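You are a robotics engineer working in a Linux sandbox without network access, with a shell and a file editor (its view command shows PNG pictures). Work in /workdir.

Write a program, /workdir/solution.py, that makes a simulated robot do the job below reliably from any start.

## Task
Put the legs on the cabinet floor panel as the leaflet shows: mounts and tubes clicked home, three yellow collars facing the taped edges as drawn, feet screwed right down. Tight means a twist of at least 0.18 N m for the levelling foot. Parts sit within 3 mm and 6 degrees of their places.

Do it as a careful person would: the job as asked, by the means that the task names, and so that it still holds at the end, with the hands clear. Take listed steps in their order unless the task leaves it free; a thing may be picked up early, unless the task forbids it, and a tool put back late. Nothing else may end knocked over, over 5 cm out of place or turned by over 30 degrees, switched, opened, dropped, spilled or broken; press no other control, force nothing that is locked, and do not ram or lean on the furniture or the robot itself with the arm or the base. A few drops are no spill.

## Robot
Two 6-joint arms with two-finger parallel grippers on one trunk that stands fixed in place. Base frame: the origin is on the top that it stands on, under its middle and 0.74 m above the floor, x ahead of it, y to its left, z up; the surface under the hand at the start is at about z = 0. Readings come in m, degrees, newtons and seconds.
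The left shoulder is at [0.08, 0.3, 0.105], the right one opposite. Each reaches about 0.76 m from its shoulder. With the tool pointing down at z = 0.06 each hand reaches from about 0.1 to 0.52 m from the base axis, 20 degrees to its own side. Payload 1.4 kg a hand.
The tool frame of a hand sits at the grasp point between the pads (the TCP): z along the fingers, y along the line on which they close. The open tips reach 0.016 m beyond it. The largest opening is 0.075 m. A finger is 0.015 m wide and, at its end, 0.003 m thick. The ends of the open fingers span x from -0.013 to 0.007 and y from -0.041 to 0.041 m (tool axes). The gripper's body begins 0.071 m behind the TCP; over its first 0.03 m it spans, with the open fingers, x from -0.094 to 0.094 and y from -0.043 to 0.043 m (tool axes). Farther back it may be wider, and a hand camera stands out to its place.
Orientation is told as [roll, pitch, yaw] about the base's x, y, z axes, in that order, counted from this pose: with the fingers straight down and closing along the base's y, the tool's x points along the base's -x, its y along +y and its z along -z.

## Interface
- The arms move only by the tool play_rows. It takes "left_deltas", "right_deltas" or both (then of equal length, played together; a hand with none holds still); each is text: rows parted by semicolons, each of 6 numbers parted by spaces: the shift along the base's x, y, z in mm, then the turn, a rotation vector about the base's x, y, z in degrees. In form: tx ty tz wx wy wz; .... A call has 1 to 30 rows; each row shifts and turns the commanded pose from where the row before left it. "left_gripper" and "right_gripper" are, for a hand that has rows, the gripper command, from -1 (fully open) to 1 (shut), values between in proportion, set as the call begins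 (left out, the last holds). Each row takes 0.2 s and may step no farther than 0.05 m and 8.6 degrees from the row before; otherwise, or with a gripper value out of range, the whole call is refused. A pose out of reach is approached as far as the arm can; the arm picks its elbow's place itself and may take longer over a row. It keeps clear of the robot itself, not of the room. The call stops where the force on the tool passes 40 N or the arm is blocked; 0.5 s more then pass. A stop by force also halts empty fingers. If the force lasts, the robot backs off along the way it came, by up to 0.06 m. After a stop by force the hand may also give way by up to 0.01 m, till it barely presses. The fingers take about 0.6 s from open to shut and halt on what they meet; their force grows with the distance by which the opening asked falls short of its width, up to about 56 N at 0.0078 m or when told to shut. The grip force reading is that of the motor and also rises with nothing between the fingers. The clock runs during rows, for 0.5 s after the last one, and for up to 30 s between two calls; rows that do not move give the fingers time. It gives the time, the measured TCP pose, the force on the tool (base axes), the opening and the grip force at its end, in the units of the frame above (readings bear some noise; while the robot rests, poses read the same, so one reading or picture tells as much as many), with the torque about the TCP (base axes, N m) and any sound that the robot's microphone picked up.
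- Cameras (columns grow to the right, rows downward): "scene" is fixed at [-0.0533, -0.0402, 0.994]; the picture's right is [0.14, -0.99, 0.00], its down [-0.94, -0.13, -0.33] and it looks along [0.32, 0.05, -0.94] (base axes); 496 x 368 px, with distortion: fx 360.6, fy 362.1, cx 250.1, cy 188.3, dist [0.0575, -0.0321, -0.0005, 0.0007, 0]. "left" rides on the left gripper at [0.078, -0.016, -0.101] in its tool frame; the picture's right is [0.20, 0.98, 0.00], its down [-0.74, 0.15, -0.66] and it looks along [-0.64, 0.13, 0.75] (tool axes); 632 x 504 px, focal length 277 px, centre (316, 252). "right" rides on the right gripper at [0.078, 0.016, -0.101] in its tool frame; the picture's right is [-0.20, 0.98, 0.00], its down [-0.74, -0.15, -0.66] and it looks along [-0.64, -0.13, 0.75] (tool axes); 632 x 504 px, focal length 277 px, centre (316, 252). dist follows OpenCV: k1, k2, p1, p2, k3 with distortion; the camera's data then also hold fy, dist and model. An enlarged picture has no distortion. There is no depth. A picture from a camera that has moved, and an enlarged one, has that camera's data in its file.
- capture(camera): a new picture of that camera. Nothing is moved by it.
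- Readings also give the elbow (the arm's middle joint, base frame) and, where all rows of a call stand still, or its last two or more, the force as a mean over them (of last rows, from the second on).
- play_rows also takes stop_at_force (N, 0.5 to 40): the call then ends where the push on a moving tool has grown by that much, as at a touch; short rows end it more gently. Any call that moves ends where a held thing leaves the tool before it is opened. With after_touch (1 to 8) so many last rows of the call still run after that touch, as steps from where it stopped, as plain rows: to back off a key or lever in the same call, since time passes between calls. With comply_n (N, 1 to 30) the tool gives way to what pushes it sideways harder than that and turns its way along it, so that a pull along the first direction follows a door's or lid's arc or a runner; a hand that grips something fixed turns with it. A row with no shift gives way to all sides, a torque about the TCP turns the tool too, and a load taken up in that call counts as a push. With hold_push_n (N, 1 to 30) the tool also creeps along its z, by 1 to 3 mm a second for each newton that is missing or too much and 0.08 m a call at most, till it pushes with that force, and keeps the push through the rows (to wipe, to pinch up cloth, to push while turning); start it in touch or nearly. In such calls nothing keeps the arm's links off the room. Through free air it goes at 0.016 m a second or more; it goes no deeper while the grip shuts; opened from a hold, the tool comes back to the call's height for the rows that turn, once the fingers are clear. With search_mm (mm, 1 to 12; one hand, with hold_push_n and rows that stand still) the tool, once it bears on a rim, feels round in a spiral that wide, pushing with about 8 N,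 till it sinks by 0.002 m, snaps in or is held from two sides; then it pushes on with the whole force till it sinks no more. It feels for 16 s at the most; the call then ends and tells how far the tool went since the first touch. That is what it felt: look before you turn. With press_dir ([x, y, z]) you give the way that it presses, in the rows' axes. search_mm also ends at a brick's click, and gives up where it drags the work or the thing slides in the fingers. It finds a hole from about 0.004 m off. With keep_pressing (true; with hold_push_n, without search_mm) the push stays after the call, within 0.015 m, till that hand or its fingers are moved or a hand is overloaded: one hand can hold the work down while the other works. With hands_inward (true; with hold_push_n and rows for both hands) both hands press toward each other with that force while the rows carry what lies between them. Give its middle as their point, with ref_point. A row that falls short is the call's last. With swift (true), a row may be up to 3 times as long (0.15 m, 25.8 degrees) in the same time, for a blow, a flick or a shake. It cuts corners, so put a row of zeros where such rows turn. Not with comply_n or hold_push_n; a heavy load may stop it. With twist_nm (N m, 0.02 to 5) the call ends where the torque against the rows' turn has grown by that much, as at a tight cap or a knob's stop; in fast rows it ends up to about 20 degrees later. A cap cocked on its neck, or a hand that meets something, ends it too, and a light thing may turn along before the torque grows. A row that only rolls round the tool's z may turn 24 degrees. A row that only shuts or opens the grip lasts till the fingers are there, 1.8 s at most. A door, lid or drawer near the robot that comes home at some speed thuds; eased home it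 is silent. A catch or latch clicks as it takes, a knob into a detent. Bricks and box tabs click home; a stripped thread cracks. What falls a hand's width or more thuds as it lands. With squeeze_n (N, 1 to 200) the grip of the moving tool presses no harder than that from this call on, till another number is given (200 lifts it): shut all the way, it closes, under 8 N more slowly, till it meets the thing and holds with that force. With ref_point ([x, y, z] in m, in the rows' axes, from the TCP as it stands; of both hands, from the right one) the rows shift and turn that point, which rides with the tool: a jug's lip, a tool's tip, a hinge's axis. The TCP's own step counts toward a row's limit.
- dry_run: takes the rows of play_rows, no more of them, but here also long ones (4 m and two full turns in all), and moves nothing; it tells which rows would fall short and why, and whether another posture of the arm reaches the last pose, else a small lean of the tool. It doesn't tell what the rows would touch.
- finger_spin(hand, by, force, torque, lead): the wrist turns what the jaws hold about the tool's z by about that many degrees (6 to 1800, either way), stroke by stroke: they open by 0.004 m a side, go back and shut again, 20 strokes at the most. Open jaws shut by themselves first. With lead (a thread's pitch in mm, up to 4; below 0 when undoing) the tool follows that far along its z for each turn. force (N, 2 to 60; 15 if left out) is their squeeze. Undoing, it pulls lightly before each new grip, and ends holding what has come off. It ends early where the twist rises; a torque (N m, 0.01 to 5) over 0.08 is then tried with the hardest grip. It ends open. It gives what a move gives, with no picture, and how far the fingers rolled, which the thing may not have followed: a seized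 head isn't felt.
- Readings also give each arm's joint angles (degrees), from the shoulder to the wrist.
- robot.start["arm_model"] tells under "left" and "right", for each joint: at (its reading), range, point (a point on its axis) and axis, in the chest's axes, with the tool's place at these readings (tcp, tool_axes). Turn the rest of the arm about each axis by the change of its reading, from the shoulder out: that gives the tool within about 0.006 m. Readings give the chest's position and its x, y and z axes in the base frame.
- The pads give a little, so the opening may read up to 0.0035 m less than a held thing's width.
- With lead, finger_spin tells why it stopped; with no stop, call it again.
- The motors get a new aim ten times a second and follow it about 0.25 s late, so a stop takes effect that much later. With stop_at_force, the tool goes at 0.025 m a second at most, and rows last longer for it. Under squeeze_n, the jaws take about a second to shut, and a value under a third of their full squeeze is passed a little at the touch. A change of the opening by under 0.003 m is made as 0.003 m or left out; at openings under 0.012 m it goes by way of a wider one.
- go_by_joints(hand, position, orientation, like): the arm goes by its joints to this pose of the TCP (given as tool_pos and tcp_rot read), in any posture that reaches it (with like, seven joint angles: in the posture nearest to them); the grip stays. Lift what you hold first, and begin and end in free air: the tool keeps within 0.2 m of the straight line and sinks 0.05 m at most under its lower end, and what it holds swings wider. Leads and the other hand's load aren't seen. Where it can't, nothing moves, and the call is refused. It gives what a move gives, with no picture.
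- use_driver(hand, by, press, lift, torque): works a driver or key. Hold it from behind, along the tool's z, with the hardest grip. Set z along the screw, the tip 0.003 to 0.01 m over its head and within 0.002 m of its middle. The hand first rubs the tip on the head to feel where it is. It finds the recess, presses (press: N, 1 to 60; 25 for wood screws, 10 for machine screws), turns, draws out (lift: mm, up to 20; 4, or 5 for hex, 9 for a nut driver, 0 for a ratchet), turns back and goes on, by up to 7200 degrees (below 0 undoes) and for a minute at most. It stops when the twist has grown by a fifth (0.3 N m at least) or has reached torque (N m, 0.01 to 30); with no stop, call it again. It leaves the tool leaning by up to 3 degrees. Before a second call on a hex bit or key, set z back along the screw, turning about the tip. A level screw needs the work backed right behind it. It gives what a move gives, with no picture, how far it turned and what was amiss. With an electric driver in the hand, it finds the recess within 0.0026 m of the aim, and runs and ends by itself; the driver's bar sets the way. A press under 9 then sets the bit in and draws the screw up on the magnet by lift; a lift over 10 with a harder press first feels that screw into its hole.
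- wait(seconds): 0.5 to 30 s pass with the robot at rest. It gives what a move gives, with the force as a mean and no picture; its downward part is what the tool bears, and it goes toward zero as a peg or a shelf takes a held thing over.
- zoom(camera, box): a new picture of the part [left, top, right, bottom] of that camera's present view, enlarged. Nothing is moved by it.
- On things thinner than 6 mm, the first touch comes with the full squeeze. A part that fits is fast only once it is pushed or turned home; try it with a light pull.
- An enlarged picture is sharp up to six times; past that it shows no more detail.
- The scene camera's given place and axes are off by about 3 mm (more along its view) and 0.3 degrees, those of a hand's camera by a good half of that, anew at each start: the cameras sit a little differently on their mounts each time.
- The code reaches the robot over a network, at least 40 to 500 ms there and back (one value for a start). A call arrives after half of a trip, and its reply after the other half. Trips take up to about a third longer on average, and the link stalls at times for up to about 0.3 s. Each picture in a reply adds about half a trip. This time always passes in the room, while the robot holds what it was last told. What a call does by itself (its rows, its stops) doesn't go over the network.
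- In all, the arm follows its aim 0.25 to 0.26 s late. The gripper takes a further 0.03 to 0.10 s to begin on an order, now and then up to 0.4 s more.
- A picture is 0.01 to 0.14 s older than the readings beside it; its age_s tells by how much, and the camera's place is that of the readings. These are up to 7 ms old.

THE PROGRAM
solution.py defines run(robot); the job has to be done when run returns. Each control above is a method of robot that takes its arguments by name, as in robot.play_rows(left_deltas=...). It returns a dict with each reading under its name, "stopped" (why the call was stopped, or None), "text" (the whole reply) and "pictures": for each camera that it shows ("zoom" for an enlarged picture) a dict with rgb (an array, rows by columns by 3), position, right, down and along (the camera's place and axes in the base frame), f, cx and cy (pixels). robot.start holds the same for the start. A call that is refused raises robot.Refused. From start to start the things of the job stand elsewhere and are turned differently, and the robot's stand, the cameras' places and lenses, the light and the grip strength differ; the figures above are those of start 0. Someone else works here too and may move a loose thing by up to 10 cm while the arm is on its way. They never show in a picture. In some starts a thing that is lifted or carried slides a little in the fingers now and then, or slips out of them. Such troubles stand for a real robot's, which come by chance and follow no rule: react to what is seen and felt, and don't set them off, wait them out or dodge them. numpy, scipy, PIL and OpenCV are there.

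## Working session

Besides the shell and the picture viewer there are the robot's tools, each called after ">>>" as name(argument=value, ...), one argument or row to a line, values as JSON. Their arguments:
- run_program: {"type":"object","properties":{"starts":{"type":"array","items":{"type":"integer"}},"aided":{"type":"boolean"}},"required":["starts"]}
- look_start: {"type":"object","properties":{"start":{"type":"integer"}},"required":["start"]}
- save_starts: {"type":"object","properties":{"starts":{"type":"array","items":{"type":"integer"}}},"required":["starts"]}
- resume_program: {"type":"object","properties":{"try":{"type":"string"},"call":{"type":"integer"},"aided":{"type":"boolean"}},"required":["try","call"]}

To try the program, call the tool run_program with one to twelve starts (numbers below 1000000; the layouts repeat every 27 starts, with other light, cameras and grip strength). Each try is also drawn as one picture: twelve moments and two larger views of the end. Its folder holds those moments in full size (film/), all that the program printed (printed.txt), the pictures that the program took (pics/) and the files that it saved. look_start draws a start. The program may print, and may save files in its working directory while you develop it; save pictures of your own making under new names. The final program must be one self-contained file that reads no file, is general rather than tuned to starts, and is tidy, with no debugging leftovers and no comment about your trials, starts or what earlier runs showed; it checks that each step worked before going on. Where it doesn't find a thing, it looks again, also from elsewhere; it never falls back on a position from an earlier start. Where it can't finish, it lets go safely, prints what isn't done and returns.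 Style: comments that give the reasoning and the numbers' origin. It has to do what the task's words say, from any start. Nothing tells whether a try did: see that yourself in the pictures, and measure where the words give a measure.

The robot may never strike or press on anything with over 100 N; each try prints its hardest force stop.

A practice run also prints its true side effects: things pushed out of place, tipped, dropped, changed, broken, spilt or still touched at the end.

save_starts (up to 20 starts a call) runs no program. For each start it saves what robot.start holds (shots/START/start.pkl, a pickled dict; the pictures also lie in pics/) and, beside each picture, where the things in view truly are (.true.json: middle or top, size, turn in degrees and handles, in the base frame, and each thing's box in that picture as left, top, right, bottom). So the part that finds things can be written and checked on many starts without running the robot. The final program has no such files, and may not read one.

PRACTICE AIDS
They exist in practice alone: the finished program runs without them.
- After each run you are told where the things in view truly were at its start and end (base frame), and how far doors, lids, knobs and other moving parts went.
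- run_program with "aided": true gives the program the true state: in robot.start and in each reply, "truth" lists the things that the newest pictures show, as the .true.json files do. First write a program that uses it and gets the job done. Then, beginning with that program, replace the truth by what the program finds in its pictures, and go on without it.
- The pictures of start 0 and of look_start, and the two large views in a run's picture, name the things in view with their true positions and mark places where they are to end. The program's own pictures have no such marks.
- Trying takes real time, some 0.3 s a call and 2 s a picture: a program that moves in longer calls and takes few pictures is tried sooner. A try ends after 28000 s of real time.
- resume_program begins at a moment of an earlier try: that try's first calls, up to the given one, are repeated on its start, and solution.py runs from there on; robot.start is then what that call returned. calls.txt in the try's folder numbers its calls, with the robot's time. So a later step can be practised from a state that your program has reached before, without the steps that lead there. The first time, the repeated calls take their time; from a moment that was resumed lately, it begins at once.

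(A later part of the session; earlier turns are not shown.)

```bash
cd /workdir; sed -n 1,340p dev/i_job.py
```

```text
TALLEST = 0.11    # a tube, with a little to spare
# Looks at the panel's holes: m back and aside from its middle, height, turn and lean. They
# spread as widely as the work on the panel does, so that the fitted errors hold there.
CALIBRATION_LOOKS = [(0.06, 0, 0.2, 0, 16), (0.08, 0.06, 0.17, -35, 10), (0.02, 0.09, 0.19, -55, 25), (0, 0, 0.22, 0, 25),
                     (0.03, -0.09, 0.19, 55, 25), (0.08, -0.06, 0.17, 35, 10), (0.12, 0, 0.15, 0, 0), (0.05, 0, 0.15, 0, 30)]
# Looks round the table (the TCP's azimuth, outward, and distance from the arm's stand; the tool's
# turn), chosen so that the cameras' fields cover each side twice. The second round is for when
# something is still missing, and asks less of a find.
SURVEY_ROUNDS = [(1.25, [(-75, 0.21, 60), (-30, 0.25, 60), (-15, 0.21, 60), (-15, 0.21, 0), (0, 0.21, -60)]),
                 (1.08, [(-30, 0.25, -90), (-30, 0.25, -60), (0, 0.25, -60), (-5, 0.38, 0), (-35, 0.4, 0),
                         (-15, 0.25, 30), (0, 0.21, 60)])]
# Aims (mm, along and across the camera's view) for a part that is to drop in. The view is
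# least sure along itself, and the chamfers take up a good millimetre.
AIMS = [(0, 0), (1.5, 0), (-1.5, 0), (0, 0), (0, 1.5), (0, -1.5), (3, 0), (-3, 0), (0, 0), (2, 2), (-2, -2), (2, -2), (-2, 2)]
PITCH, THREAD = 0.003, 0.009    # the foot's thread is right-handed and three turns long
FREE_TURN = 1048    # degrees that a foot runs freely; it begins to bind at 1066 and stops at 1080
# 3 N sideways at a leg's top can lever its mount out of the catch, and a hard grip passes the
# wrist's friction on to it. So a foot is turned with a light squeeze (N), under a steadying push (N).
LIGHT, FIRM, STEADYING = 9, 18, 8    # pads carry a twist of about 0.04 N m for each newton of squeeze
MOST_STEPS, MOST_TROUBLES, MOST_REPEATS, MOST_PLANS = 90, 15, 4, 40    # the job takes about 30 steps
SWINGS = (20, 30, 40, 50, 60, 70)    # degrees to either side that a stroke on a foot may take


class Job:
    def __init__(self, robot):
        self.link = Link(robot)
        self.arms = [Arm(self.link, side, robot.start) for side in ("left", "right")]
        self.whole_scene, self.scene_fix = View(robot.start["pictures"]["scene"]), Pose()
        self.bench = Bench(flat_pose(0.32, 0.09, PANEL_TOP))
        self.bench.clutter += TALLEST
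        self.turned = [0.0] * 4    # the degrees by which each foot has been screwed in
        self.tight, self.aligned = set(), set()    # legs whose foot is tight, whose collar was seen to be right
        self.prepared, self.last_leg = False, 0
        self.stance = None    # (arm's side, tool pose) that is being gone for
        self.doubts = set()

    # Getting about

    def travel(self, arm, goal, gap=None):
        """Go up, across and down to a pose; the fingers take the gap on the way across."""
        points, lowest = hand_points(arm, max(arm.gap, gap or 0)), 0.17    # an empty hand passes over everything
        if arm.part:
            points, lowest = np.vstack([points, arm.hold(np.vstack(SHAPES[arm.part.kind])[::3])]), min(arm.pose.p[2], goal.p[2])
        route = self.bench.route(arm, goal, points, self.bench.posts(arm.part), lowest)
        if route is None:
            raise Trouble("there is no clear way")
        rise, across, fall = route
        arm.follow(rise)
        arm.follow(across, gap)
        if fall:
            arm.settle(arm.kin.true_pose(across[-1]), 0.004)
            arm.follow(fall)

    def park(self, arm):
        """Up and to its own side, but not beyond the mat, where other things stand."""
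        pose = tool_pose((0.27, 0.33 * arm.outward, 0.23), 8 * arm.outward, 22)
        if norm(arm.pose.p - pose.p) > 0.04:
            self.travel(arm, pose)

    def take_turn(self, arm):
        for other in self.arms:
            if other is not arm:
                self.park(other)

    def gets_to(self, arm, pose, rise):
        """Make room for an arm and ask the robot whether it can take a stance; if not, plans leave that out."""
        self.take_turn(arm)
        if arm.would_reach(pose, rise):
            return True
        self.bench.setbacks.append((arm.side, pose, 30.0))
        return False

    # Looking

    def scene(self, points):
        view = View(self.link.enlarged("scene", self.whole_scene, points, 0.17), self.scene_fix)
        view.hidden = cover(view, [solid for arm in self.arms for solid in arm.links()], 3)
        return view

    def look(self, arm, points=None):
        view = arm.look(points)
        view.hidden |= cover(view, [solid for other in self.arms if other is not arm for solid in other.links()], 3)
        return view

    def find_panel(self):
        """The panel as the scene camera first shows it fixes the frame that all else is measured in."""
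        for reach in (0.21, 0.3, 0.4):
            guess = self.bench.panel
            panel = panel_in(self.scene(guess(reach / 0.133 * PANEL_SHAPE)), guess)
            if panel is not None:
                view = self.scene(panel(PANEL_SHAPE))
                panel = vote_for_panel(view, panel, 0.02, np.arange(-3, 3.1, 0.5))
                match = panel and match_holes(view, panel, 0.02)
                if match:
                    self.bench.panel, self.scene_fix = panel, match[0] * view.given.inv()
                    return
        raise Trouble("the panel isn't to be seen")

    def find_panel_again(self):
        """Look for the panel, with all that is fitted to it, up to 0.12 m from where it was."""
        panel, pieces = self.bench.panel, self.bench.pieces()
        view = self.scene(panel(2 * PANEL_SHAPE))
        steps = np.arange(-0.12, 0.121, 0.006)
        twists = np.array([[x, y, 0, 0, 0, turn] for x in steps for y in steps for turn in np.radians(range(-30, 31, 3))])
        outlines = visible_outlines(view, pieces, panel, np.zeros_like(view.hidden))
        score = np.concatenate([sweep_outline(outlines, panel, some, 0.005) for some in np.array_split(twists, 20)])
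        for start in (panel, panel.nudged(twists[score.argmax()])):
            freedom = freedom_about(start, start, (2, 2, 0.01), (0.01, 0.01, 1))
            pose, share, _ = fit_outline([view], pieces, start, freedom, (), (0, 1, 5), 0.0006)
            log('   panel again', pose.p * 1000, round(pose.yaw, 1), round(share, 2))
            if share > 0.55:
                self.bench.panel = flat_pose(*pose.p[:2], PANEL_TOP, pose.yaw)
                return

    def calibrate(self, arm):
        """Learn an arm's errors from pictures of the panel's holes; returns those pictures."""
        panel, taken, shots = self.bench.panel, [], []
        azimuth = arm.azimuth(panel.p)
        farther = 0.6 * max(norm((panel.p - arm.kin.base)[:2]) - 0.42, 0)

        def add_shot(view, q, direction, reach):
            view.pose = arm.kin.correction(q, direction) * view.given * arm.kin.camera_seat()
            match = match_holes(view, panel, reach)
            if match:
                shots.append((q, direction, view.given, *match))

        for back, aside, height, turn, lean in CALIBRATION_LOOKS:
            point = panel.p + about_z(azimuth) @ [-back - farther, aside, height - PANEL_TOP]
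            arm.follow(arm.between(arm.posture(), arm.within_reach(tool_pose(point, azimuth + turn, lean))))
            taken.append((self.look(arm), arm.q, arm.direction))
            add_shot(*taken[-1], 0.06)
            if len(shots) == 1:
                arm.kin.calibrate(shots)
                arm.note(arm.reply)
        # With the errors roughly known, the holes are found in the pictures that failed at first.
        for _ in range(2):
            if shots:
                misfits = arm.kin.calibrate(shots)
            shots.clear()
            for shot in taken:
                add_shot(*shot, 0.03)
        if len(shots) < 4:
            raise Trouble(f"the {arm.side} camera doesn't make out the holes")
        arm.note(arm.reply)
        log('cal', arm.side, misfits, arm.kin.errors[22:25] * 1000)
        save('shots' + arm.side, None, shots=[(q, d, g.p, g.R, s.p, s.R, w) for q, d, g, s, w in shots])
        return [view for view, _, _ in taken]

    def survey(self, views=()):
        """Find the loose parts and map what else is on the table."""
        bench, views, known = self.bench, list(views), self.bench.loose
        wanted, fitted = [kind for kind in HANDLING for _ in bench.open_legs(kind)], solids_of(bench.fitted_parts())
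        halves = {arm: bench.panel(prism(rectangle(-260, 280, -40 * arm.outward, 420 * arm.outward), 0, 50)) for arm in self.arms}
        for least, looks in SURVEY_ROUNDS:
            for arm in self.arms:
                self.take_turn(arm)
                views.append(self.scene(halves[arm]))
                for azimuth, distance, turn in looks:
                    point = arm.kin.base * [1, 1, 0] + about_z(azimuth * arm.outward) @ [distance, 0, 0.19]
                    self.travel(arm, tool_pose(point, (azimuth + turn) * arm.outward, 0), FULL_GAP)
                    views.append(self.look(arm))
                    if (azimuth, distance, turn) == looks[0]:    # the arm now hides other things
                        views.append(self.scene(halves[arm]))
            bench.edge = max(bench.edge, table_edge(views))
            bench.loose = find_parts(views, wanted, bench.panel, fitted, least)
            log('survey', len(bench.loose), len(wanted), bench.edge, [(p.kind[0], *np.round(p.pose.p * 1000).astype(int).tolist()) for p in bench.loose])
            # A part that doesn't show up again is still there unless a picture shows its place empty.
            for part in known:
                if (sum(other.kind == part.kind for other in bench.loose) < wanted.count(part.kind)
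                        and all(norm(part.pose.p - other.pose.p) > 0.038 for other in bench.loose)
                        and not any(is_gone(view, part, fitted + solids_of(bench.loose)) for view in views)):
                    bench.loose.append(part)
                    log('   kept', part.kind, 1000 * part.pose.p)
            if len(bench.loose) == len(wanted):
                break
        save_all('survey', views)
        bench.clutter = clutter_heights(views, solids_of(bench.loose) + [bench.panel(PANEL_SHAPE)])

    def sight_panel(self, arm, leg):
        """The panel's pose as this hand sees it near a leg, and the picture.

        What is left of the arm's errors goes into this pose, and so cancels in the next short move."""
        bench, view = self.bench, self.look(arm)
        others = solids_of(bench.loose)
        for spread in (2.0, 5.0):
            freedom = freedom_about(bench.panel, bench.seat("mount", leg), (spread, spread, 1), (0.15, 0.15, 0.4 * spread))
            pose, share, length = fit_outline([view], bench.pieces(), bench.panel, freedom, others, (0, 1, 5), 0.0003)
            log('   panel', round(share, 2), round(length, 2), 1000 * (pose(LEG_PLACES[leg]) - bench.panel(LEG_PLACES[leg])), round(pose.yaw - bench.panel.yaw, 2))
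            save('panel', view, fits=[(solids, pose) for _, solids in bench.pieces()])
            if share > 0.5 and length > 0.15:
                bench.panel = flat_pose(*pose.p[:2], PANEL_TOP, pose.yaw)
                return pose, view
        raise Moved("the panel isn't where it was")

    def sight_held(self, arm):
        """Measure how the part lies in the fingers; it may have slid."""
        part = arm.part
        view = self.look(arm, np.vstack(part.solids()))
        # Against a background of its own colour a part has no edge.
        alike = solids_of(other for other in self.bench.fitted_parts() + self.bench.loose
                          if other is not part and COLOURS[other.kind] == COLOURS[part.kind])
        fits = []
        for spread in (1.5, 4.5):
            freedom = freedom_about(part.pose, arm.pose, (spread, 1.2, spread), (0.7, 1.7 * spread, 0))
            freedom[5] = np.r_[0, 0, 0, part.pose.R[:, 2] * np.radians(2 * spread)]
            sweep = (0, 2, 4, 5) if part.kind == "collar" else (0, 1, 2, 4)
            fits.append(fit_outline([view], part.pieces(), part.pose, freedom, alike, sweep))
            if fits[-1][1] > 0.75:
                break
        pose, share, length = max(fits, key=lambda fit: fit[1])
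        log('   held', round(share, 2), round(length, 2), 1000 * (pose.p - part.pose.p) @ arm.pose.R, np.degrees(part.pose.twist_to(pose)[3:]) @ arm.pose.R, 'y', round(1000 * (arm.pose.inv() * pose)([0, 0, HANDLING[part.kind].grasp])[1], 2))
        save('held', view, fits=[(SHAPES[part.kind], pose)])
        if share < 0.4:
            raise Trouble(f"the {part.kind} can't be made out in the fingers")
        if share > 0.8:    # the part's axis marks the middle between the pads
            beside = (arm.pose.inv() * pose)([0, 0, HANDLING[part.kind].grasp])[1]
            arm.kin.jaws = arm.kin.jaws.shifted([0, 0.5 * np.clip(beside, -0.003, 0.003), 0])
            arm.note(arm.reply)
        part.pose, arm.hold = pose, arm.pose.inv() * pose

    def sight_loose(self, arm, part):
        """Measure a part from close by, and see that the others are still in their places."""
        bench, view = self.bench, self.look(arm)
        everything = bench.loose + bench.fitted_parts()
        others = solids_of(other for other in everything if other is not part)
        freedom = freedom_about(part.pose, part.pose, (3.5, 3.5, 1.5), (0.3, 0.3, 5))
        pose, share, length = fit_outline([view], part.pieces(), part.pose, freedom, others, (0, 1, 5), 0.0002)
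        log('   loose', round(share, 2), round(length, 2), 1000 * (pose.p - part.pose.p), round(pose.yaw - part.pose.yaw, 1))
        save('loose', view, fits=[(SHAPES[part.kind], pose)])
        if share < 0.45 or length < 0.05 or is_gone(view, Part(part.kind, pose), others):
            bench.loose.remove(part)
            raise Moved(f"a {part.kind} isn't where it was")
        part.pose = pose
        for picture in (view, self.scene(np.array([other.pose.p for other in everything] + list(bench.panel(PANEL_SHAPE))))):
            for other in bench.loose:
                if other is not part and is_gone(picture, other, solids_of(rest for rest in everything if rest is not other)):
                    save('gone', picture, fits=[(SHAPES[other.kind], other.pose)])
                    bench.loose.remove(other)
                    raise Moved(f"a {other.kind} isn't where it was")

    # Handling

    def pick(self, arm, part, grasp):
        handling, self.stance = HANDLING[part.kind], (arm.side, part.pose * grasp)
        self.travel(arm, (part.pose * grasp).raised(HOVER), handling.opening)
        for _ in range(3):
            arm.settle((part.pose * grasp).raised(HOVER), 0.003)
            before = part.pose
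            self.sight_loose(arm, part)
            if norm(part.pose.p - before.p) < 0.006:
                break
        target = part.pose * grasp
        arm.settle(target.raised(HOVER - 0.008), 0.0015)
        arm.line(target, 0.008)
        arm.settle(target, 0.0012, 3)
        # The fingers centre it between them.
        hold = arm.pose.inv() * part.pose
        arm.grip(0)
        log('   grip', arm.gap, arm.force, 1000 * arm.pose.twist_to(target)[:3])
        if abs(arm.gap - handling.width) > 0.004:
            raise Trouble(f"the fingers missed a {part.kind}")
        arm.part, arm.hold = part, hold.shifted([0, -hold(grasp.p)[1], 0])

    def let_go(self, arm):
        opening, arm.part = HANDLING[arm.part.kind].opening, None
        arm.grip(opening)

    def set_down(self, arm, pose):
        """Stand the held part on the table or the panel."""
        part, self.stance = arm.part, (arm.side, pose * arm.hold.inv())
        self.travel(arm, (pose * arm.hold.inv()).raised(0.025))
        self.sight_held(arm)
        arm.settle((pose * arm.hold.inv()).raised(0.004), 0.0015)
        arm.sink(0.008)
        self.let_go(arm)
        part.pose = flat_pose(*part.pose.p[:2], pose.p[2], part.pose.yaw)

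    def insert(self, arm, leg, goal):
        """Lower the held part into its place until it bears; returns how high (m) it stands above home."""
        part, place = arm.part, self.bench.panel.inv() * goal
        entry, self.stance = HANDLING[part.kind].entry, (arm.side, goal * arm.hold.inv())
        self.travel(arm, (goal * arm.hold.inv()).raised(entry + 0.02))
        for attempt, aim in enumerate(AIMS):
            if aim == (0, 0):
                arm.settle((goal * arm.hold.inv()).raised(entry + 0.012), 0.002)
                self.sight_held(arm)
                goal = self.sight_panel(arm, leg)[0] * place
            aside = about_z(heading(arm.pose.R[:, 1]) - 90) @ np.r_[aim, 0] / 1000
            arm.settle((goal * arm.hold.inv()).shifted(aside).raised(entry + 0.003), 0.0008, 5)
            log('   aim', aim, 1000 * (part.pose.p - goal.p))
            # A thread would jerk a held foot sideways as it takes, so a foot is let go 0.007 m above it.
            lowest = arm.pose.p[2] - (part.pose.p[2] - goal.p[2]) + THREAD + 0.008
            sunk = arm.sink(entry + 0.003, lowest if part.kind == "foot" else 0.0)
            height = part.pose.p[2] - goal.p[2]
            log('   sunk', round(1000 * sunk), 1000 * (part.pose.p - goal.p), arm.force)
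            if height < entry - max(0.0045, 0.25 * entry):
                return height
            arm.shift(sunk)
        raise Trouble(f"a {part.kind} doesn't go in")

    def fit(self, arm, leg, goal):
        """Bring the held part home; a foot is only set on its thread."""
        part, bench = arm.part, self.bench
        self.last_leg = leg
        height = self.insert(arm, leg, goal)
        clicks = max(self.link.clicks, self.clicks_due()) + 1
        # From here on it stays where it is, whatever happens.
        arm.part = None
        bench.loose.remove(part)
        bench.fitted[leg][part.kind] = Pose().raised(THREAD if part.kind == "foot" else 0)
        self.turned[leg] = 0.0
        if part.kind in ("mount", "tube"):
            arm.press(part.pose.p, lambda: self.link.clicks >= clicks)
        elif part.kind == "collar" and height > 0.002:
            arm.press(part.pose.p, lambda: arm.force[2] > 8)
        log('   home', round(1000 * ((arm.pose * arm.hold).p - goal.p)[2], 1), arm.force, self.link.clicks)
        arm.grip(HANDLING[part.kind].opening)

    def clicks_due(self):
        return sum(kind in parts for parts in self.bench.fitted for kind in ("mount", "tube"))

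    def stance_at(self, kind, leg, swings=(0,)):
        """The best arm and grasp for a fitted part, and which of the swings (degrees both ways) it allows."""
        bench, pose = self.bench, self.bench.pose_of(kind, leg)
        # Where pressing is the whole purpose, the strongest stance is wanted.
        push = 40 if kind in ("mount", "tube") else HANDLING[kind].push
        for _ in range(MOST_PLANS):
            costs = bench.stances(self.arms, kind, pose, 0.025, bench.posts(but_leg=leg), push) + grasp_costs(kind)
            # A short swing means many grips, and each is a chance to nudge the leg.
            costs = np.array([np.max([np.roll(costs, turn // 10, axis=2) for turn in range(-swing, swing + 1, 10)], axis=0)
                              + 150 / max(swing, 10) for swing in swings])
            if np.isinf(costs.min()):
                break
            s, a, b, k = np.unravel_index(costs.argmin(), costs.shape)
            log('   stance', self.arms[a].side, LEANS[b], 10 * k, swings[s], round(costs.min(), 1))
            if all(self.gets_to(self.arms[a], pose * grasp_on(kind, 10 * k + turn, LEANS[b]), 0.01) for turn in {-swings[s], swings[s]}):
                return self.arms[a], grasp_on(kind, 10 * k, LEANS[b]), swings[s]
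        raise Trouble(f"a {kind} is out of reach")
```

```bash
cd /workdir; sed -n 341,670p dev/i_job.py; cat dev/x_dev.py dev/e13.py
```

```text
    def sight_fitted(self, arm, kind, leg):
        """Measure a fitted part's height and turn. Returns the motion that takes things from their
        places on the bench to where this hand sees them, and how much of the part's outline agreed."""
        bench = self.bench
        panel, view = self.sight_panel(arm, leg)
        seen = panel * bench.panel.inv()
        part = Part(kind, seen * bench.pose_of(kind, leg))
        others = solids_of(Part(name, seen * bench.pose_of(name, other)) for other, parts in enumerate(bench.fitted) for name in parts
                           if name == "foot" != kind or (COLOURS[name] == COLOURS[kind] and (name, other) != (kind, leg)))
        if kind == "collar":
            others.append((seen * bench.pose_of("tube", leg))(TUBE_NECK))
        fits = []
        for turn in (0, 35, -35, 70, -70, 105, -105, 140, -140, 180) if kind == "collar" else (0,):
            start = part.pose * flat_pose(0, 0, 0, turn)
            freedom = freedom_about(start, start, (0.5, 0.5, 3), (0.6, 0.6, 7))
            fits.append(fit_outline([view], part.pieces(), start, freedom, others, (2, 5), 0.0002))
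            if fits[0][1] > 0.7:
                break
        pose, share, length = max(fits, key=lambda fit: fit[1])
        offset = (seen * bench.seat(kind, leg)).inv() * pose
        log('   fitted', kind, leg, round(share, 2), round(length, 2), 1000 * offset.p, round(offset.yaw, 1))
        save('fitted', view, fits=[(SHAPES[kind], pose)])
        if share > 0.55:
            bench.fitted[leg][kind] = flat_pose(0, 0, max(offset.p[2], 0), offset.yaw if kind == "collar" else 0)
        return seen, share

    def reach_round(self, kind, leg, swings=(0,)):
        """Bring open fingers down round a fitted part; returns the arm, the grasp and the swing."""
        arm, grasp, swing = self.stance_at(kind, leg, swings)
        if kind == "tube":    # above a collar
            grasp = grasp.raised(0.01)
        self.last_leg, self.stance = leg, (arm.side, self.bench.pose_of(kind, leg) * grasp)
        self.aligned.discard(leg)
        self.travel(arm, (self.bench.pose_of(kind, leg) * grasp).raised(0.028), HANDLING[kind].opening)
        seen, share = self.sight_fitted(arm, kind, leg)
        if share < 0.2:
            raise Trouble(f"a fitted {kind} isn't in its place")
        target = seen * self.bench.pose_of(kind, leg) * grasp
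        arm.settle(target.raised(0.024), 0.0015)
        arm.line(target, 0.008)
        return arm, grasp, swing

    def take_hold(self, arm, kind, leg, grasp, squeeze=200):
        """Shut the fingers on a fitted part without pushing it sideways; returns a point on its axis.

        The picture is taken in the very posture of the grip, where the arm's errors cancel best."""
        pose = self.sight_fitted(arm, kind, leg)[0] * self.bench.pose_of(kind, leg) * grasp
        arm.settle(pose, 0.0025, 6, off_centre=0.0005)
        log('   aimed', 1000 * (arm.pose.p - pose.p) @ pose.R, np.degrees(pose.twist_to(arm.pose)[3:]))
        arm.grip(0, squeeze)
        log('   hold', 1000 * (arm.pose.p - pose.p) @ pose.R, arm.gap, arm.force)
        if abs(arm.gap - HANDLING[kind].width) > 0.004:
            raise Trouble(f"the fingers missed a fitted {kind}")
        return pose.p

    def grip_foot(self, arm, leg, grasp, turn):
        """Turn the open fingers round a foot by some degrees from a grasp, grip it there and steady the leg."""
        grasp = flat_pose(0, 0, 0, turn) * grasp
        start = self.bench.pose_of("foot", leg) * grasp
        arm.orbit(arm.pose.p, wrap(start.yaw - arm.pose.yaw), arm.pose.p[2] - start.p[2])
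        axis = self.take_hold(arm, "foot", leg, grasp, LIGHT if self.turned[leg] < FREE_TURN else FIRM)
        arm.bear(axis, STEADYING)
        return axis

    def turn_foot(self, arm, leg, axis, degrees, **options):
        """Screw a gripped foot in (or out, below 0); False if twist_nm ended it."""
        bench, yaw = self.bench, arm.pose.yaw
        free = arm.orbit(axis, -degrees, PITCH * degrees / 360, **options)
        turned = wrap(yaw - arm.pose.yaw - degrees) + degrees
        self.turned[leg] = max(self.turned[leg] + turned, 0.0)
        bench.fitted[leg]["foot"] = Pose().raised(np.clip(bench.height("foot", leg) - PITCH * turned / 360, 0, THREAD))
        log('      turn', round(turned, 1), round(self.turned[leg]), free, arm.force, arm.torque, 1000 * (arm.pose.p - axis), self.link.clicks)
        return free

    def release_foot(self, arm):
        """Open as the push is taken off: sooner the hand would drop, later the leg would stand unsteadied."""
        arm.bear(arm.pose.p, 0.0, HANDLING["foot"].opening)

    def stroke(self, arm, leg, axis, room):
        """Turn a gripped foot by up to room degrees; True once it is tight.

        A stop by twist takes the steadying push off with a jerk, so the turns are counted and the
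        last of them made in small steps. The stop only guards against a wrong count."""
        start, left = self.turned[leg], FREE_TURN - self.turned[leg]
        if not -55 < left <= 0 and not self.turn_foot(arm, leg, axis, min(left + 5, room) if left > 0 else room, twist_nm=0.24):
            room, start, self.turned[leg] = room - (self.turned[leg] - start), FREE_TURN + 5, FREE_TURN + 5
            arm.bear(axis, STEADYING)
        # The wrist adds 0.17 N m for each degree that the foot doesn't follow. Binding takes 0.3 N m.
        for _ in range(50):
            if not -55 < FREE_TURN - self.turned[leg] <= 0 or self.turned[leg] - start > room + 3:
                break
            self.turn_foot(arm, leg, axis, 1.3, squeeze_n=FIRM)
            if arm.torque[2] > 0.42:
                return True
        return False

    def screw(self, leg):
        """Screw a foot down by strokes round its axis, and tighten it."""
        arm, grasp, swing = self.reach_round("foot", leg, SWINGS)
        for _ in range(900 // swing):    # five turns
            tight = self.stroke(arm, leg, self.grip_foot(arm, leg, grasp, swing), 2 * swing)
            self.release_foot(arm)
            if self.link.clicks < self.clicks_due():
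                self.bench.setbacks.append((*self.stance, 5.0))
                return
            if tight:
                self.sight_fitted(arm, "foot", leg)
                if self.bench.height("foot", leg) < 0.0025:
                    self.tight.add(leg)
                    if len(self.tight) == 4:    # work on one leg may have nudged another's collar
                        self.aligned.clear()
                    return
                break
        self.unscrew(leg)
        raise Trouble("a foot didn't go right down")

    def unscrew(self, leg):
        """Screw a foot out and stand it on the table."""
        bench = self.bench
        arm, grasp, swing = self.reach_round("foot", leg, SWINGS)
        self.tight.discard(leg)
        if self.turned[leg] < 30:    # it won't turn back from the very start of its thread
            self.turn_foot(arm, leg, self.grip_foot(arm, leg, grasp, swing), 2 * swing, twist_nm=0.24)
            self.release_foot(arm)
        # Half a turn more than it went in makes sure that the thread is free.
        for _ in range(int((self.turned[leg] + 180) / (2 * swing)) + 1):
            self.turn_foot(arm, leg, self.grip_foot(arm, leg, grasp, -swing), -2 * swing, twist_nm=0.9)
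            self.release_foot(arm)
        # Drawn out while it turns, it doesn't drag the leg along.
        axis = self.grip_foot(arm, leg, grasp, -swing)
        foot = Part("foot", arm.pose * (flat_pose(0, 0, 0, -swing) * grasp).inv())
        arm.bear(axis, 0.0)
        arm.hold = arm.pose.inv() * foot.pose
        arm.orbit(axis, 2 * swing, -0.024)
        arm.part, foot.pose = foot, arm.pose * arm.hold
        del bench.fitted[leg]["foot"]
        bench.loose.append(foot)
        self.put_back(arm)

    def press_leg(self, leg):
        """Press a leg home again. Through a foot the catch doesn't take, so that comes off first."""
        fitted = self.bench.fitted[leg]
        if "foot" in fitted:
            self.unscrew(leg)
        kind = "tube" if "tube" in fitted else "mount"
        arm, grasp, _ = self.reach_round(kind, leg)
        arm.press(self.take_hold(arm, kind, leg, grasp), lambda: self.link.clicks >= self.clicks_due())
        arm.grip(HANDLING[kind].opening)
        for name in fitted:
            fitted[name] = Pose(R=fitted[name].R)

    def secure(self):
        """Press legs until as many catches have been heard to take as there are."""
        for leg in sorted(range(4), key=lambda leg: (leg != self.last_leg, "foot" in self.bench.fitted[leg])):
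            if self.link.clicks < self.clicks_due() and self.bench.fitted[leg]:
                self.press_leg(leg)
        if self.link.clicks < self.clicks_due():
            self.doubts.add("a mount or tube wasn't heard to click home")
        self.link.clicks = self.clicks_due()

    def collar_error(self, leg):
        """Look at a collar from up to three sides; the degrees by which it is turned from its place."""
        bench, errors = self.bench, []
        seat = bench.seat("collar", leg)
        arm = min(self.arms, key=lambda arm: norm(seat.p - arm.kin.base))
        self.take_turn(arm)
        for turn in (-40, 0, 40):
            azimuth = arm.azimuth(seat.p) + turn * arm.outward
            self.travel(arm, tool_pose(seat.p * [1, 1, 0] + about_z(azimuth) @ [-0.03, 0, 0.18], azimuth, 20), FULL_GAP)
            if self.sight_fitted(arm, "collar", leg)[1] > 0.55:
                errors.append(bench.fitted[leg]["collar"].yaw)
                if abs(errors[0]) < 2:
                    break
        if not errors:
            raise Trouble("a fitted collar can't be made out")
        return np.median(errors)

    def align(self, leg):
        """See that a collar is down and faces its edge, and set it right if it doesn't.

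        Of the 6 degrees allowed, 2 go to the measurement; less still before the foot is in the way."""
        bench, error = self.bench, self.collar_error(leg)
        log('   collar', leg, round(error, 1), round(1000 * bench.height("collar", leg), 1))
        if abs(error) < (4.5 if "foot" in bench.fitted[leg] else 3) and bench.height("collar", leg) < 0.0028:
            self.aligned.add(leg)
            return
        if "foot" in bench.fitted[leg]:
            self.unscrew(leg)
        bench.fitted[leg]["collar"] = flat_pose(0, 0, bench.height("collar", leg), error)
        arm, grasp, _ = self.reach_round("collar", leg)
        axis = self.take_hold(arm, "collar", leg, grasp, 20)
        arm.press(axis, lambda: arm.force[2] > 5)
        error = error + wrap(bench.fitted[leg]["collar"].yaw - error) / 2
        arm.orbit(axis, -np.clip(error, -30, 30))
        arm.grip(HANDLING["collar"].opening)
        bench.fitted[leg]["collar"] = flat_pose(0, 0, 0, error - np.clip(error, -30, 30))

    # The job

    def carry(self, kind):
        """Fit a part of a kind, or else bring one to where it can be fitted from."""
        for _ in range(MOST_PLANS):
            move = self.bench.next_move(self.arms, kind)
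            if move is None or (self.gets_to(move.arm, move.part.pose * move.grasp, HOVER)
                                and self.gets_to(move.arm, move.goal * move.grasp, HANDLING[kind].entry + 0.012)):
                break
            move = None
        if move is None:
            raise Trouble(f"there is no {kind} within reach")
        log('MOVE', kind, move.leg, move.arm.side, round(move.cost, 1), 1000 * move.part.pose.p, 'lean', round(np.degrees(np.arccos(-move.grasp.R[2, 2]))), 't', move.arm.reply['time'], 'plans', _)
        self.pick(move.arm, move.part, move.grasp)
        if move.leg is None:
            self.set_down(move.arm, move.goal)
        else:
            self.fit(move.arm, move.leg, move.goal)

    def wanting(self):
        """What is still to be done, in the leaflet's order: (what is wrong, the remedy, its arguments)."""
        bench = self.bench
        jobs = [("a catch is open", self.secure, ())] if self.link.clicks < self.clicks_due() else []
        for kind in HANDLING:
            if kind == "foot":
                jobs += [("a foot isn't tight", self.screw, (leg,)) for leg in range(4)
                         if "foot" in bench.fitted[leg] and leg not in self.tight]
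                jobs += [("a collar isn't checked", self.align, (leg,)) for leg in COLLAR_YAWS
                         if "collar" in bench.fitted[leg] and leg not in self.aligned]
            jobs += [(f"a {kind} isn't fitted", self.carry, (kind,)) for _ in bench.open_legs(kind)]
        return jobs

    def put_back(self, arm):
        """Stand the held part wherever that is easiest."""
        part, bench = arm.part, self.bench
        points, posts = hand_points(arm, HANDLING[part.kind].opening), bench.posts(part)
        poses = [flat_pose(*place, yaw) for place in bench.resting_places(part) if place[2] < 0.02 for yaw in range(0, 360, 15)]
        costs = [bench.stance_cost(arm, pose * arm.hold.inv(), 0.025, points, posts) + bench.regret(arm, pose * arm.hold.inv())
                 for pose in poses]
        self.set_down(arm, poses[int(np.argmin(costs))])

    def free_hands(self):
        for arm in self.arms:
            arm.bear(arm.pose.p, 0.0)
            if arm.part and arm.gap < HANDLING[arm.part.kind].width - 0.012:
                self.bench.loose.remove(arm.part)
                arm.part = None
            if not arm.part:
                arm.grip(arm.opening)
            self.park(arm)

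    def recover(self):
        """Free the hands and look the table over again."""
        self.free_hands()
        self.find_panel_again()
        for arm in self.arms:
            if arm.part:
                self.put_back(arm)
        self.survey()

    def prepare(self):
        """Find the panel, learn the arms' errors from it, and find the parts."""
        for arm in self.arms:
            if arm.pose.p[2] < 0.15:    # the hands start low among the parts
                arm.line(tool_pose(arm.pose.p + [-0.03, 0, 0.06], 0, 15))
            arm.kin.errors = arm.kin.ERROR_MEAN.copy()
            arm.note(arm.reply)
            self.park(arm)
        self.find_panel()
        views, panel = [], self.bench.panel
        for arm in self.arms:
            views += self.calibrate(arm)
            self.park(arm)
        self.find_panel_again()
        if norm(self.bench.panel.p - panel.p) > 0.004:
            raise Trouble("the panel was moved")
        self.bench.panel = panel
        self.survey(views)
        self.prepared = True

    def work(self):
        """Take the next wanting step until none is left; after a trouble, look again first."""
        shaken, troubles = False, []
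        for _ in range(MOST_STEPS):
            checkpoint(self)
            self.stance = None
            try:
                if not self.prepared:
                    self.prepare()
                elif shaken:
                    self.recover()
                shaken = False
                if not self.wanting():
                    return
                _, remedy, arguments = self.wanting()[0]
                self.bench.worked_out.clear()
                remedy(*arguments)
            except Trouble as trouble:
                print(f"Looking again: {trouble}.")
                log('TROUBLE', trouble)
                if self.stance and not isinstance(trouble, Moved):
                    self.bench.setbacks.append((*self.stance, 15.0))
                shaken = True
                troubles.append((str(trouble), len(self.wanting())))
                if len(troubles) > MOST_TROUBLES or troubles.count(troubles[-1]) > MOST_REPEATS:
                    return

    def finish(self):
        """Put down what is held, take the hands clear and tell how the job stands."""
        for arm in self.arms:
            steps = [lambda: arm.part and self.put_back(arm)] * 2 + [lambda: arm.part and arm.sink(0.25)]
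            for step in steps + [lambda: self.let_go(arm) if arm.part else arm.grip(arm.opening), lambda: self.park(arm)]:
                with contextlib.suppress(Trouble):
                    step()
        faults = sorted(self.doubts | {fault for fault, _, _ in self.wanting()})
        print(f"Not done: {'; '.join(faults)}." if faults else "Done: four legs are clicked home, with their collars and tight feet.")


def run(robot):
    job = Job(robot)
    job.work()
    job.finish()


import pickle,time,traceback,copy
LOG=open('log.txt','w')
np.set_printoptions(precision=2,suppress=True,linewidth=250)
def log(*a): print(*[round(float(x),4) if isinstance(x,np.floating) else x for x in a],file=LOG,flush=True)
SAVED=[]; CALLS=[0]; POINTS=[]; RESUME=None
def save(name,view,fits=(),**k):
    name=f'{CALLS[0]}{name}'
    if view is None: SAVED.append(dict(name=name,**k)); return
    SAVED.append(dict(name=name,jpg=cv2.imencode('.png',view.rgb)[1],hid=cv2.imencode('.png',view.hidden)[1],f=view.f,cx=view.centre[0],cy=view.centre[1],p=view.pose.p,R=view.pose.R,gp=view.given.p,gR=view.given.R,fits=[(s,P.p,P.R) for s,P in fits],**k))
def save_all(name,views):
    for i,v in enumerate(views): save(f'{name}{i}',v)
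def plain(x):
    if isinstance(x,(Pose,Part,Bench,Kinematics,Arm,View,Job,Link)): return ('@',type(x).__name__,{k:plain(v) for k,v in vars(x).items() if k not in('robot','link','worked_out','reply','shades','masks')})
    if isinstance(x,list): return [plain(v) for v in x]
    if isinstance(x,tuple): return tuple(plain(v) for v in x)
    if isinstance(x,dict): return {k:plain(v) for k,v in x.items()}
    return copy.copy(x)
def unplain(x):
    if isinstance(x,tuple) and len(x)==3 and isinstance(x[0],str) and x[0]=='@':
        o=object.__new__(globals()[x[1]]); vars(o).update({k:unplain(v) for k,v in x[2].items()}); return o
    if isinstance(x,list): return [unplain(v) for v in x]
    if isinstance(x,tuple): return tuple(unplain(v) for v in x)
    if isinstance(x,dict): return {k:unplain(v) for k,v in x.items()}
    return x
def checkpoint(job):
    log('@',CALLS[0],'cpu',round(time.process_time()),'real',round(time.time()-T0)); s=plain(job); s[2]['whole_scene'][2]['rgb']=None
    for a in s[2]['arms']: a[2]['lens'][2]['rgb']=None; a[2]['lens'][2]['hidden']=None
    s[2]['bench'][2]['clutter']=s[2]['bench'][2]['clutter'].astype(np.float16)
    POINTS.append((CALLS[0],s,job.link.clicks)); pickle.dump(POINTS,open('points.pkl','wb'))
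TRUE={}
def truth_log(truth):
    for t in truth:
        if 'panel' in t['name']: TRUE['panel']=flat_pose(*t['centre'][:2],0,t['yaw']+90)
    if 'panel' not in TRUE: return
    for t in truth:
        if t['name'] in('leg mount','leg tube','plinth collar','levelling foot'):
            P=TRUE['panel'].inv()*flat_pose(*t['centre'],t['yaw']+90)
            if 'collar' in t['name']: P=P.shifted(P.R[:,0]*.0067)
            for leg,at in enumerate(LEG_PLACES):
                if norm((P.p-at)[:2])<.004 and 'foot' not in t['name']:
                    now=np.r_[1000*(P.p-at),P.yaw]; k=(t['name'],leg)
                    if k not in TRUE or abs(wrap(now[3]-TRUE[k][3]))>.5: TRUE[k]=now; log('        true',CALLS[0],*k,now)
class Counting:
    def __init__(s,r): s.r=r; s.start=r.start; s.Refused=r.Refused
    def __getattr__(s,n):
        def f(**k):
            r=getattr(s.r,n)(**k); CALLS[0]+=1
            if r.get('truth'): truth_log(r['truth'])
            for key in r:
                if key=='stopped' and r[key] or not(key.startswith(('left_','right_','chest')) or key in('taken','stopped','text','time','stops so far','pictures','truth','arm_model') or 'joints allow' in key or 'times; it' in key or 'stopped in row' in key or 'in reach' in key): log('   !',CALLS[0],key[:150],':',str(r[key])[:200])
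            return r
        return f
T0=time.time(); plain_run=run
def run(robot):
    robot=Counting(robot)
    try:
        if RESUME is None: return plain_run(robot)
        n,s,clicks=[p for p in pickle.load(open(f'/workdir/runs/{RESUME[0]}/points.pkl','rb')) if p[0]==RESUME[1]][-1]
        job=unplain(s); job.link=Link(robot); job.link.clicks=clicks; [vars(job.bench).setdefault(*kv) for kv in dict(setbacks=[],edge=.4,worked_out={}).items()]; [vars(job).setdefault(*kv) for kv in dict(prepared=True,aligned=set(),doubts=set(),turned=[0.]*4,last_leg=0).items()]; CALLS[0]=n
        for a in job.arms: a.link=job.link; vars(a.kin).setdefault('jaws',Pose()); a.wound=0.; vars(a).setdefault('opening',.075); a.note(robot.wait(seconds=.5))
        resumed(job)
    except Exception: log(traceback.format_exc())
    finally: pickle.dump(SAVED,open('views.pkl','wb')); log('end',CALLS[0],'cpu',round(time.process_time()),'real',round(time.time()-T0))
def resumed(job): job.work(); job.finish()

def drop(job,part,height,rng):
    b=job.bench; b.worked_out.clear()
    c=b.stances(job.arms,part.kind,part.pose,HOVER,b.posts(part))+grasp_costs(part.kind)
    c=c+rng.random(c.shape)*1.0
    a,l,k=np.unravel_index(c.argmin(),c.shape)
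    if c.min()>4: return False
    arm=job.arms[a]; job.take_turn(arm); job.pick(arm,part,grasp_on(part.kind,TURNS[k],LEANS[l]))
    P=arm.pose; qs=[arm.within_reach(P.raised(h)) for h in np.arange(.02,height+.061,.02)]
    arm.follow(qs[:-3]); arm.part=None; b.loose.remove(part)
    side=np.r_[rng.normal(0,.004,2),0]
    arm.follow([arm.within_reach(P.raised(height+h).shifted(side*i)) for i,h in enumerate((.01,.03,.06),1)],HANDLING[part.kind].opening)
    log('DROP',part.kind,height,1000*P.p); return True
def resumed(job): pass
def plain_run(robot):
    job=Job(robot); job.prepare(); rng=np.random.default_rng(int(1e5*job.bench.panel.p[0]))
    for kind,n in (('mount',3),('collar',3),('foot',3),('tube',2)):
        for part in [p for p in job.bench.loose if p.kind==kind]:
            try:
                if n and drop(job,part,rng.choice([.04,.06,.08,.1,.14]),rng): n-=1
            except Trouble as t:
                log('TROUBLE',t); job.free_hands()
    job.free_hands(); checkpoint(job)
    views=[]
    globals()['find_parts']=lambda *a:[]
    job.survey()
    for t in robot.zoom(camera='scene',box=[0,0,496,368])['truth']: log('T',t)
```

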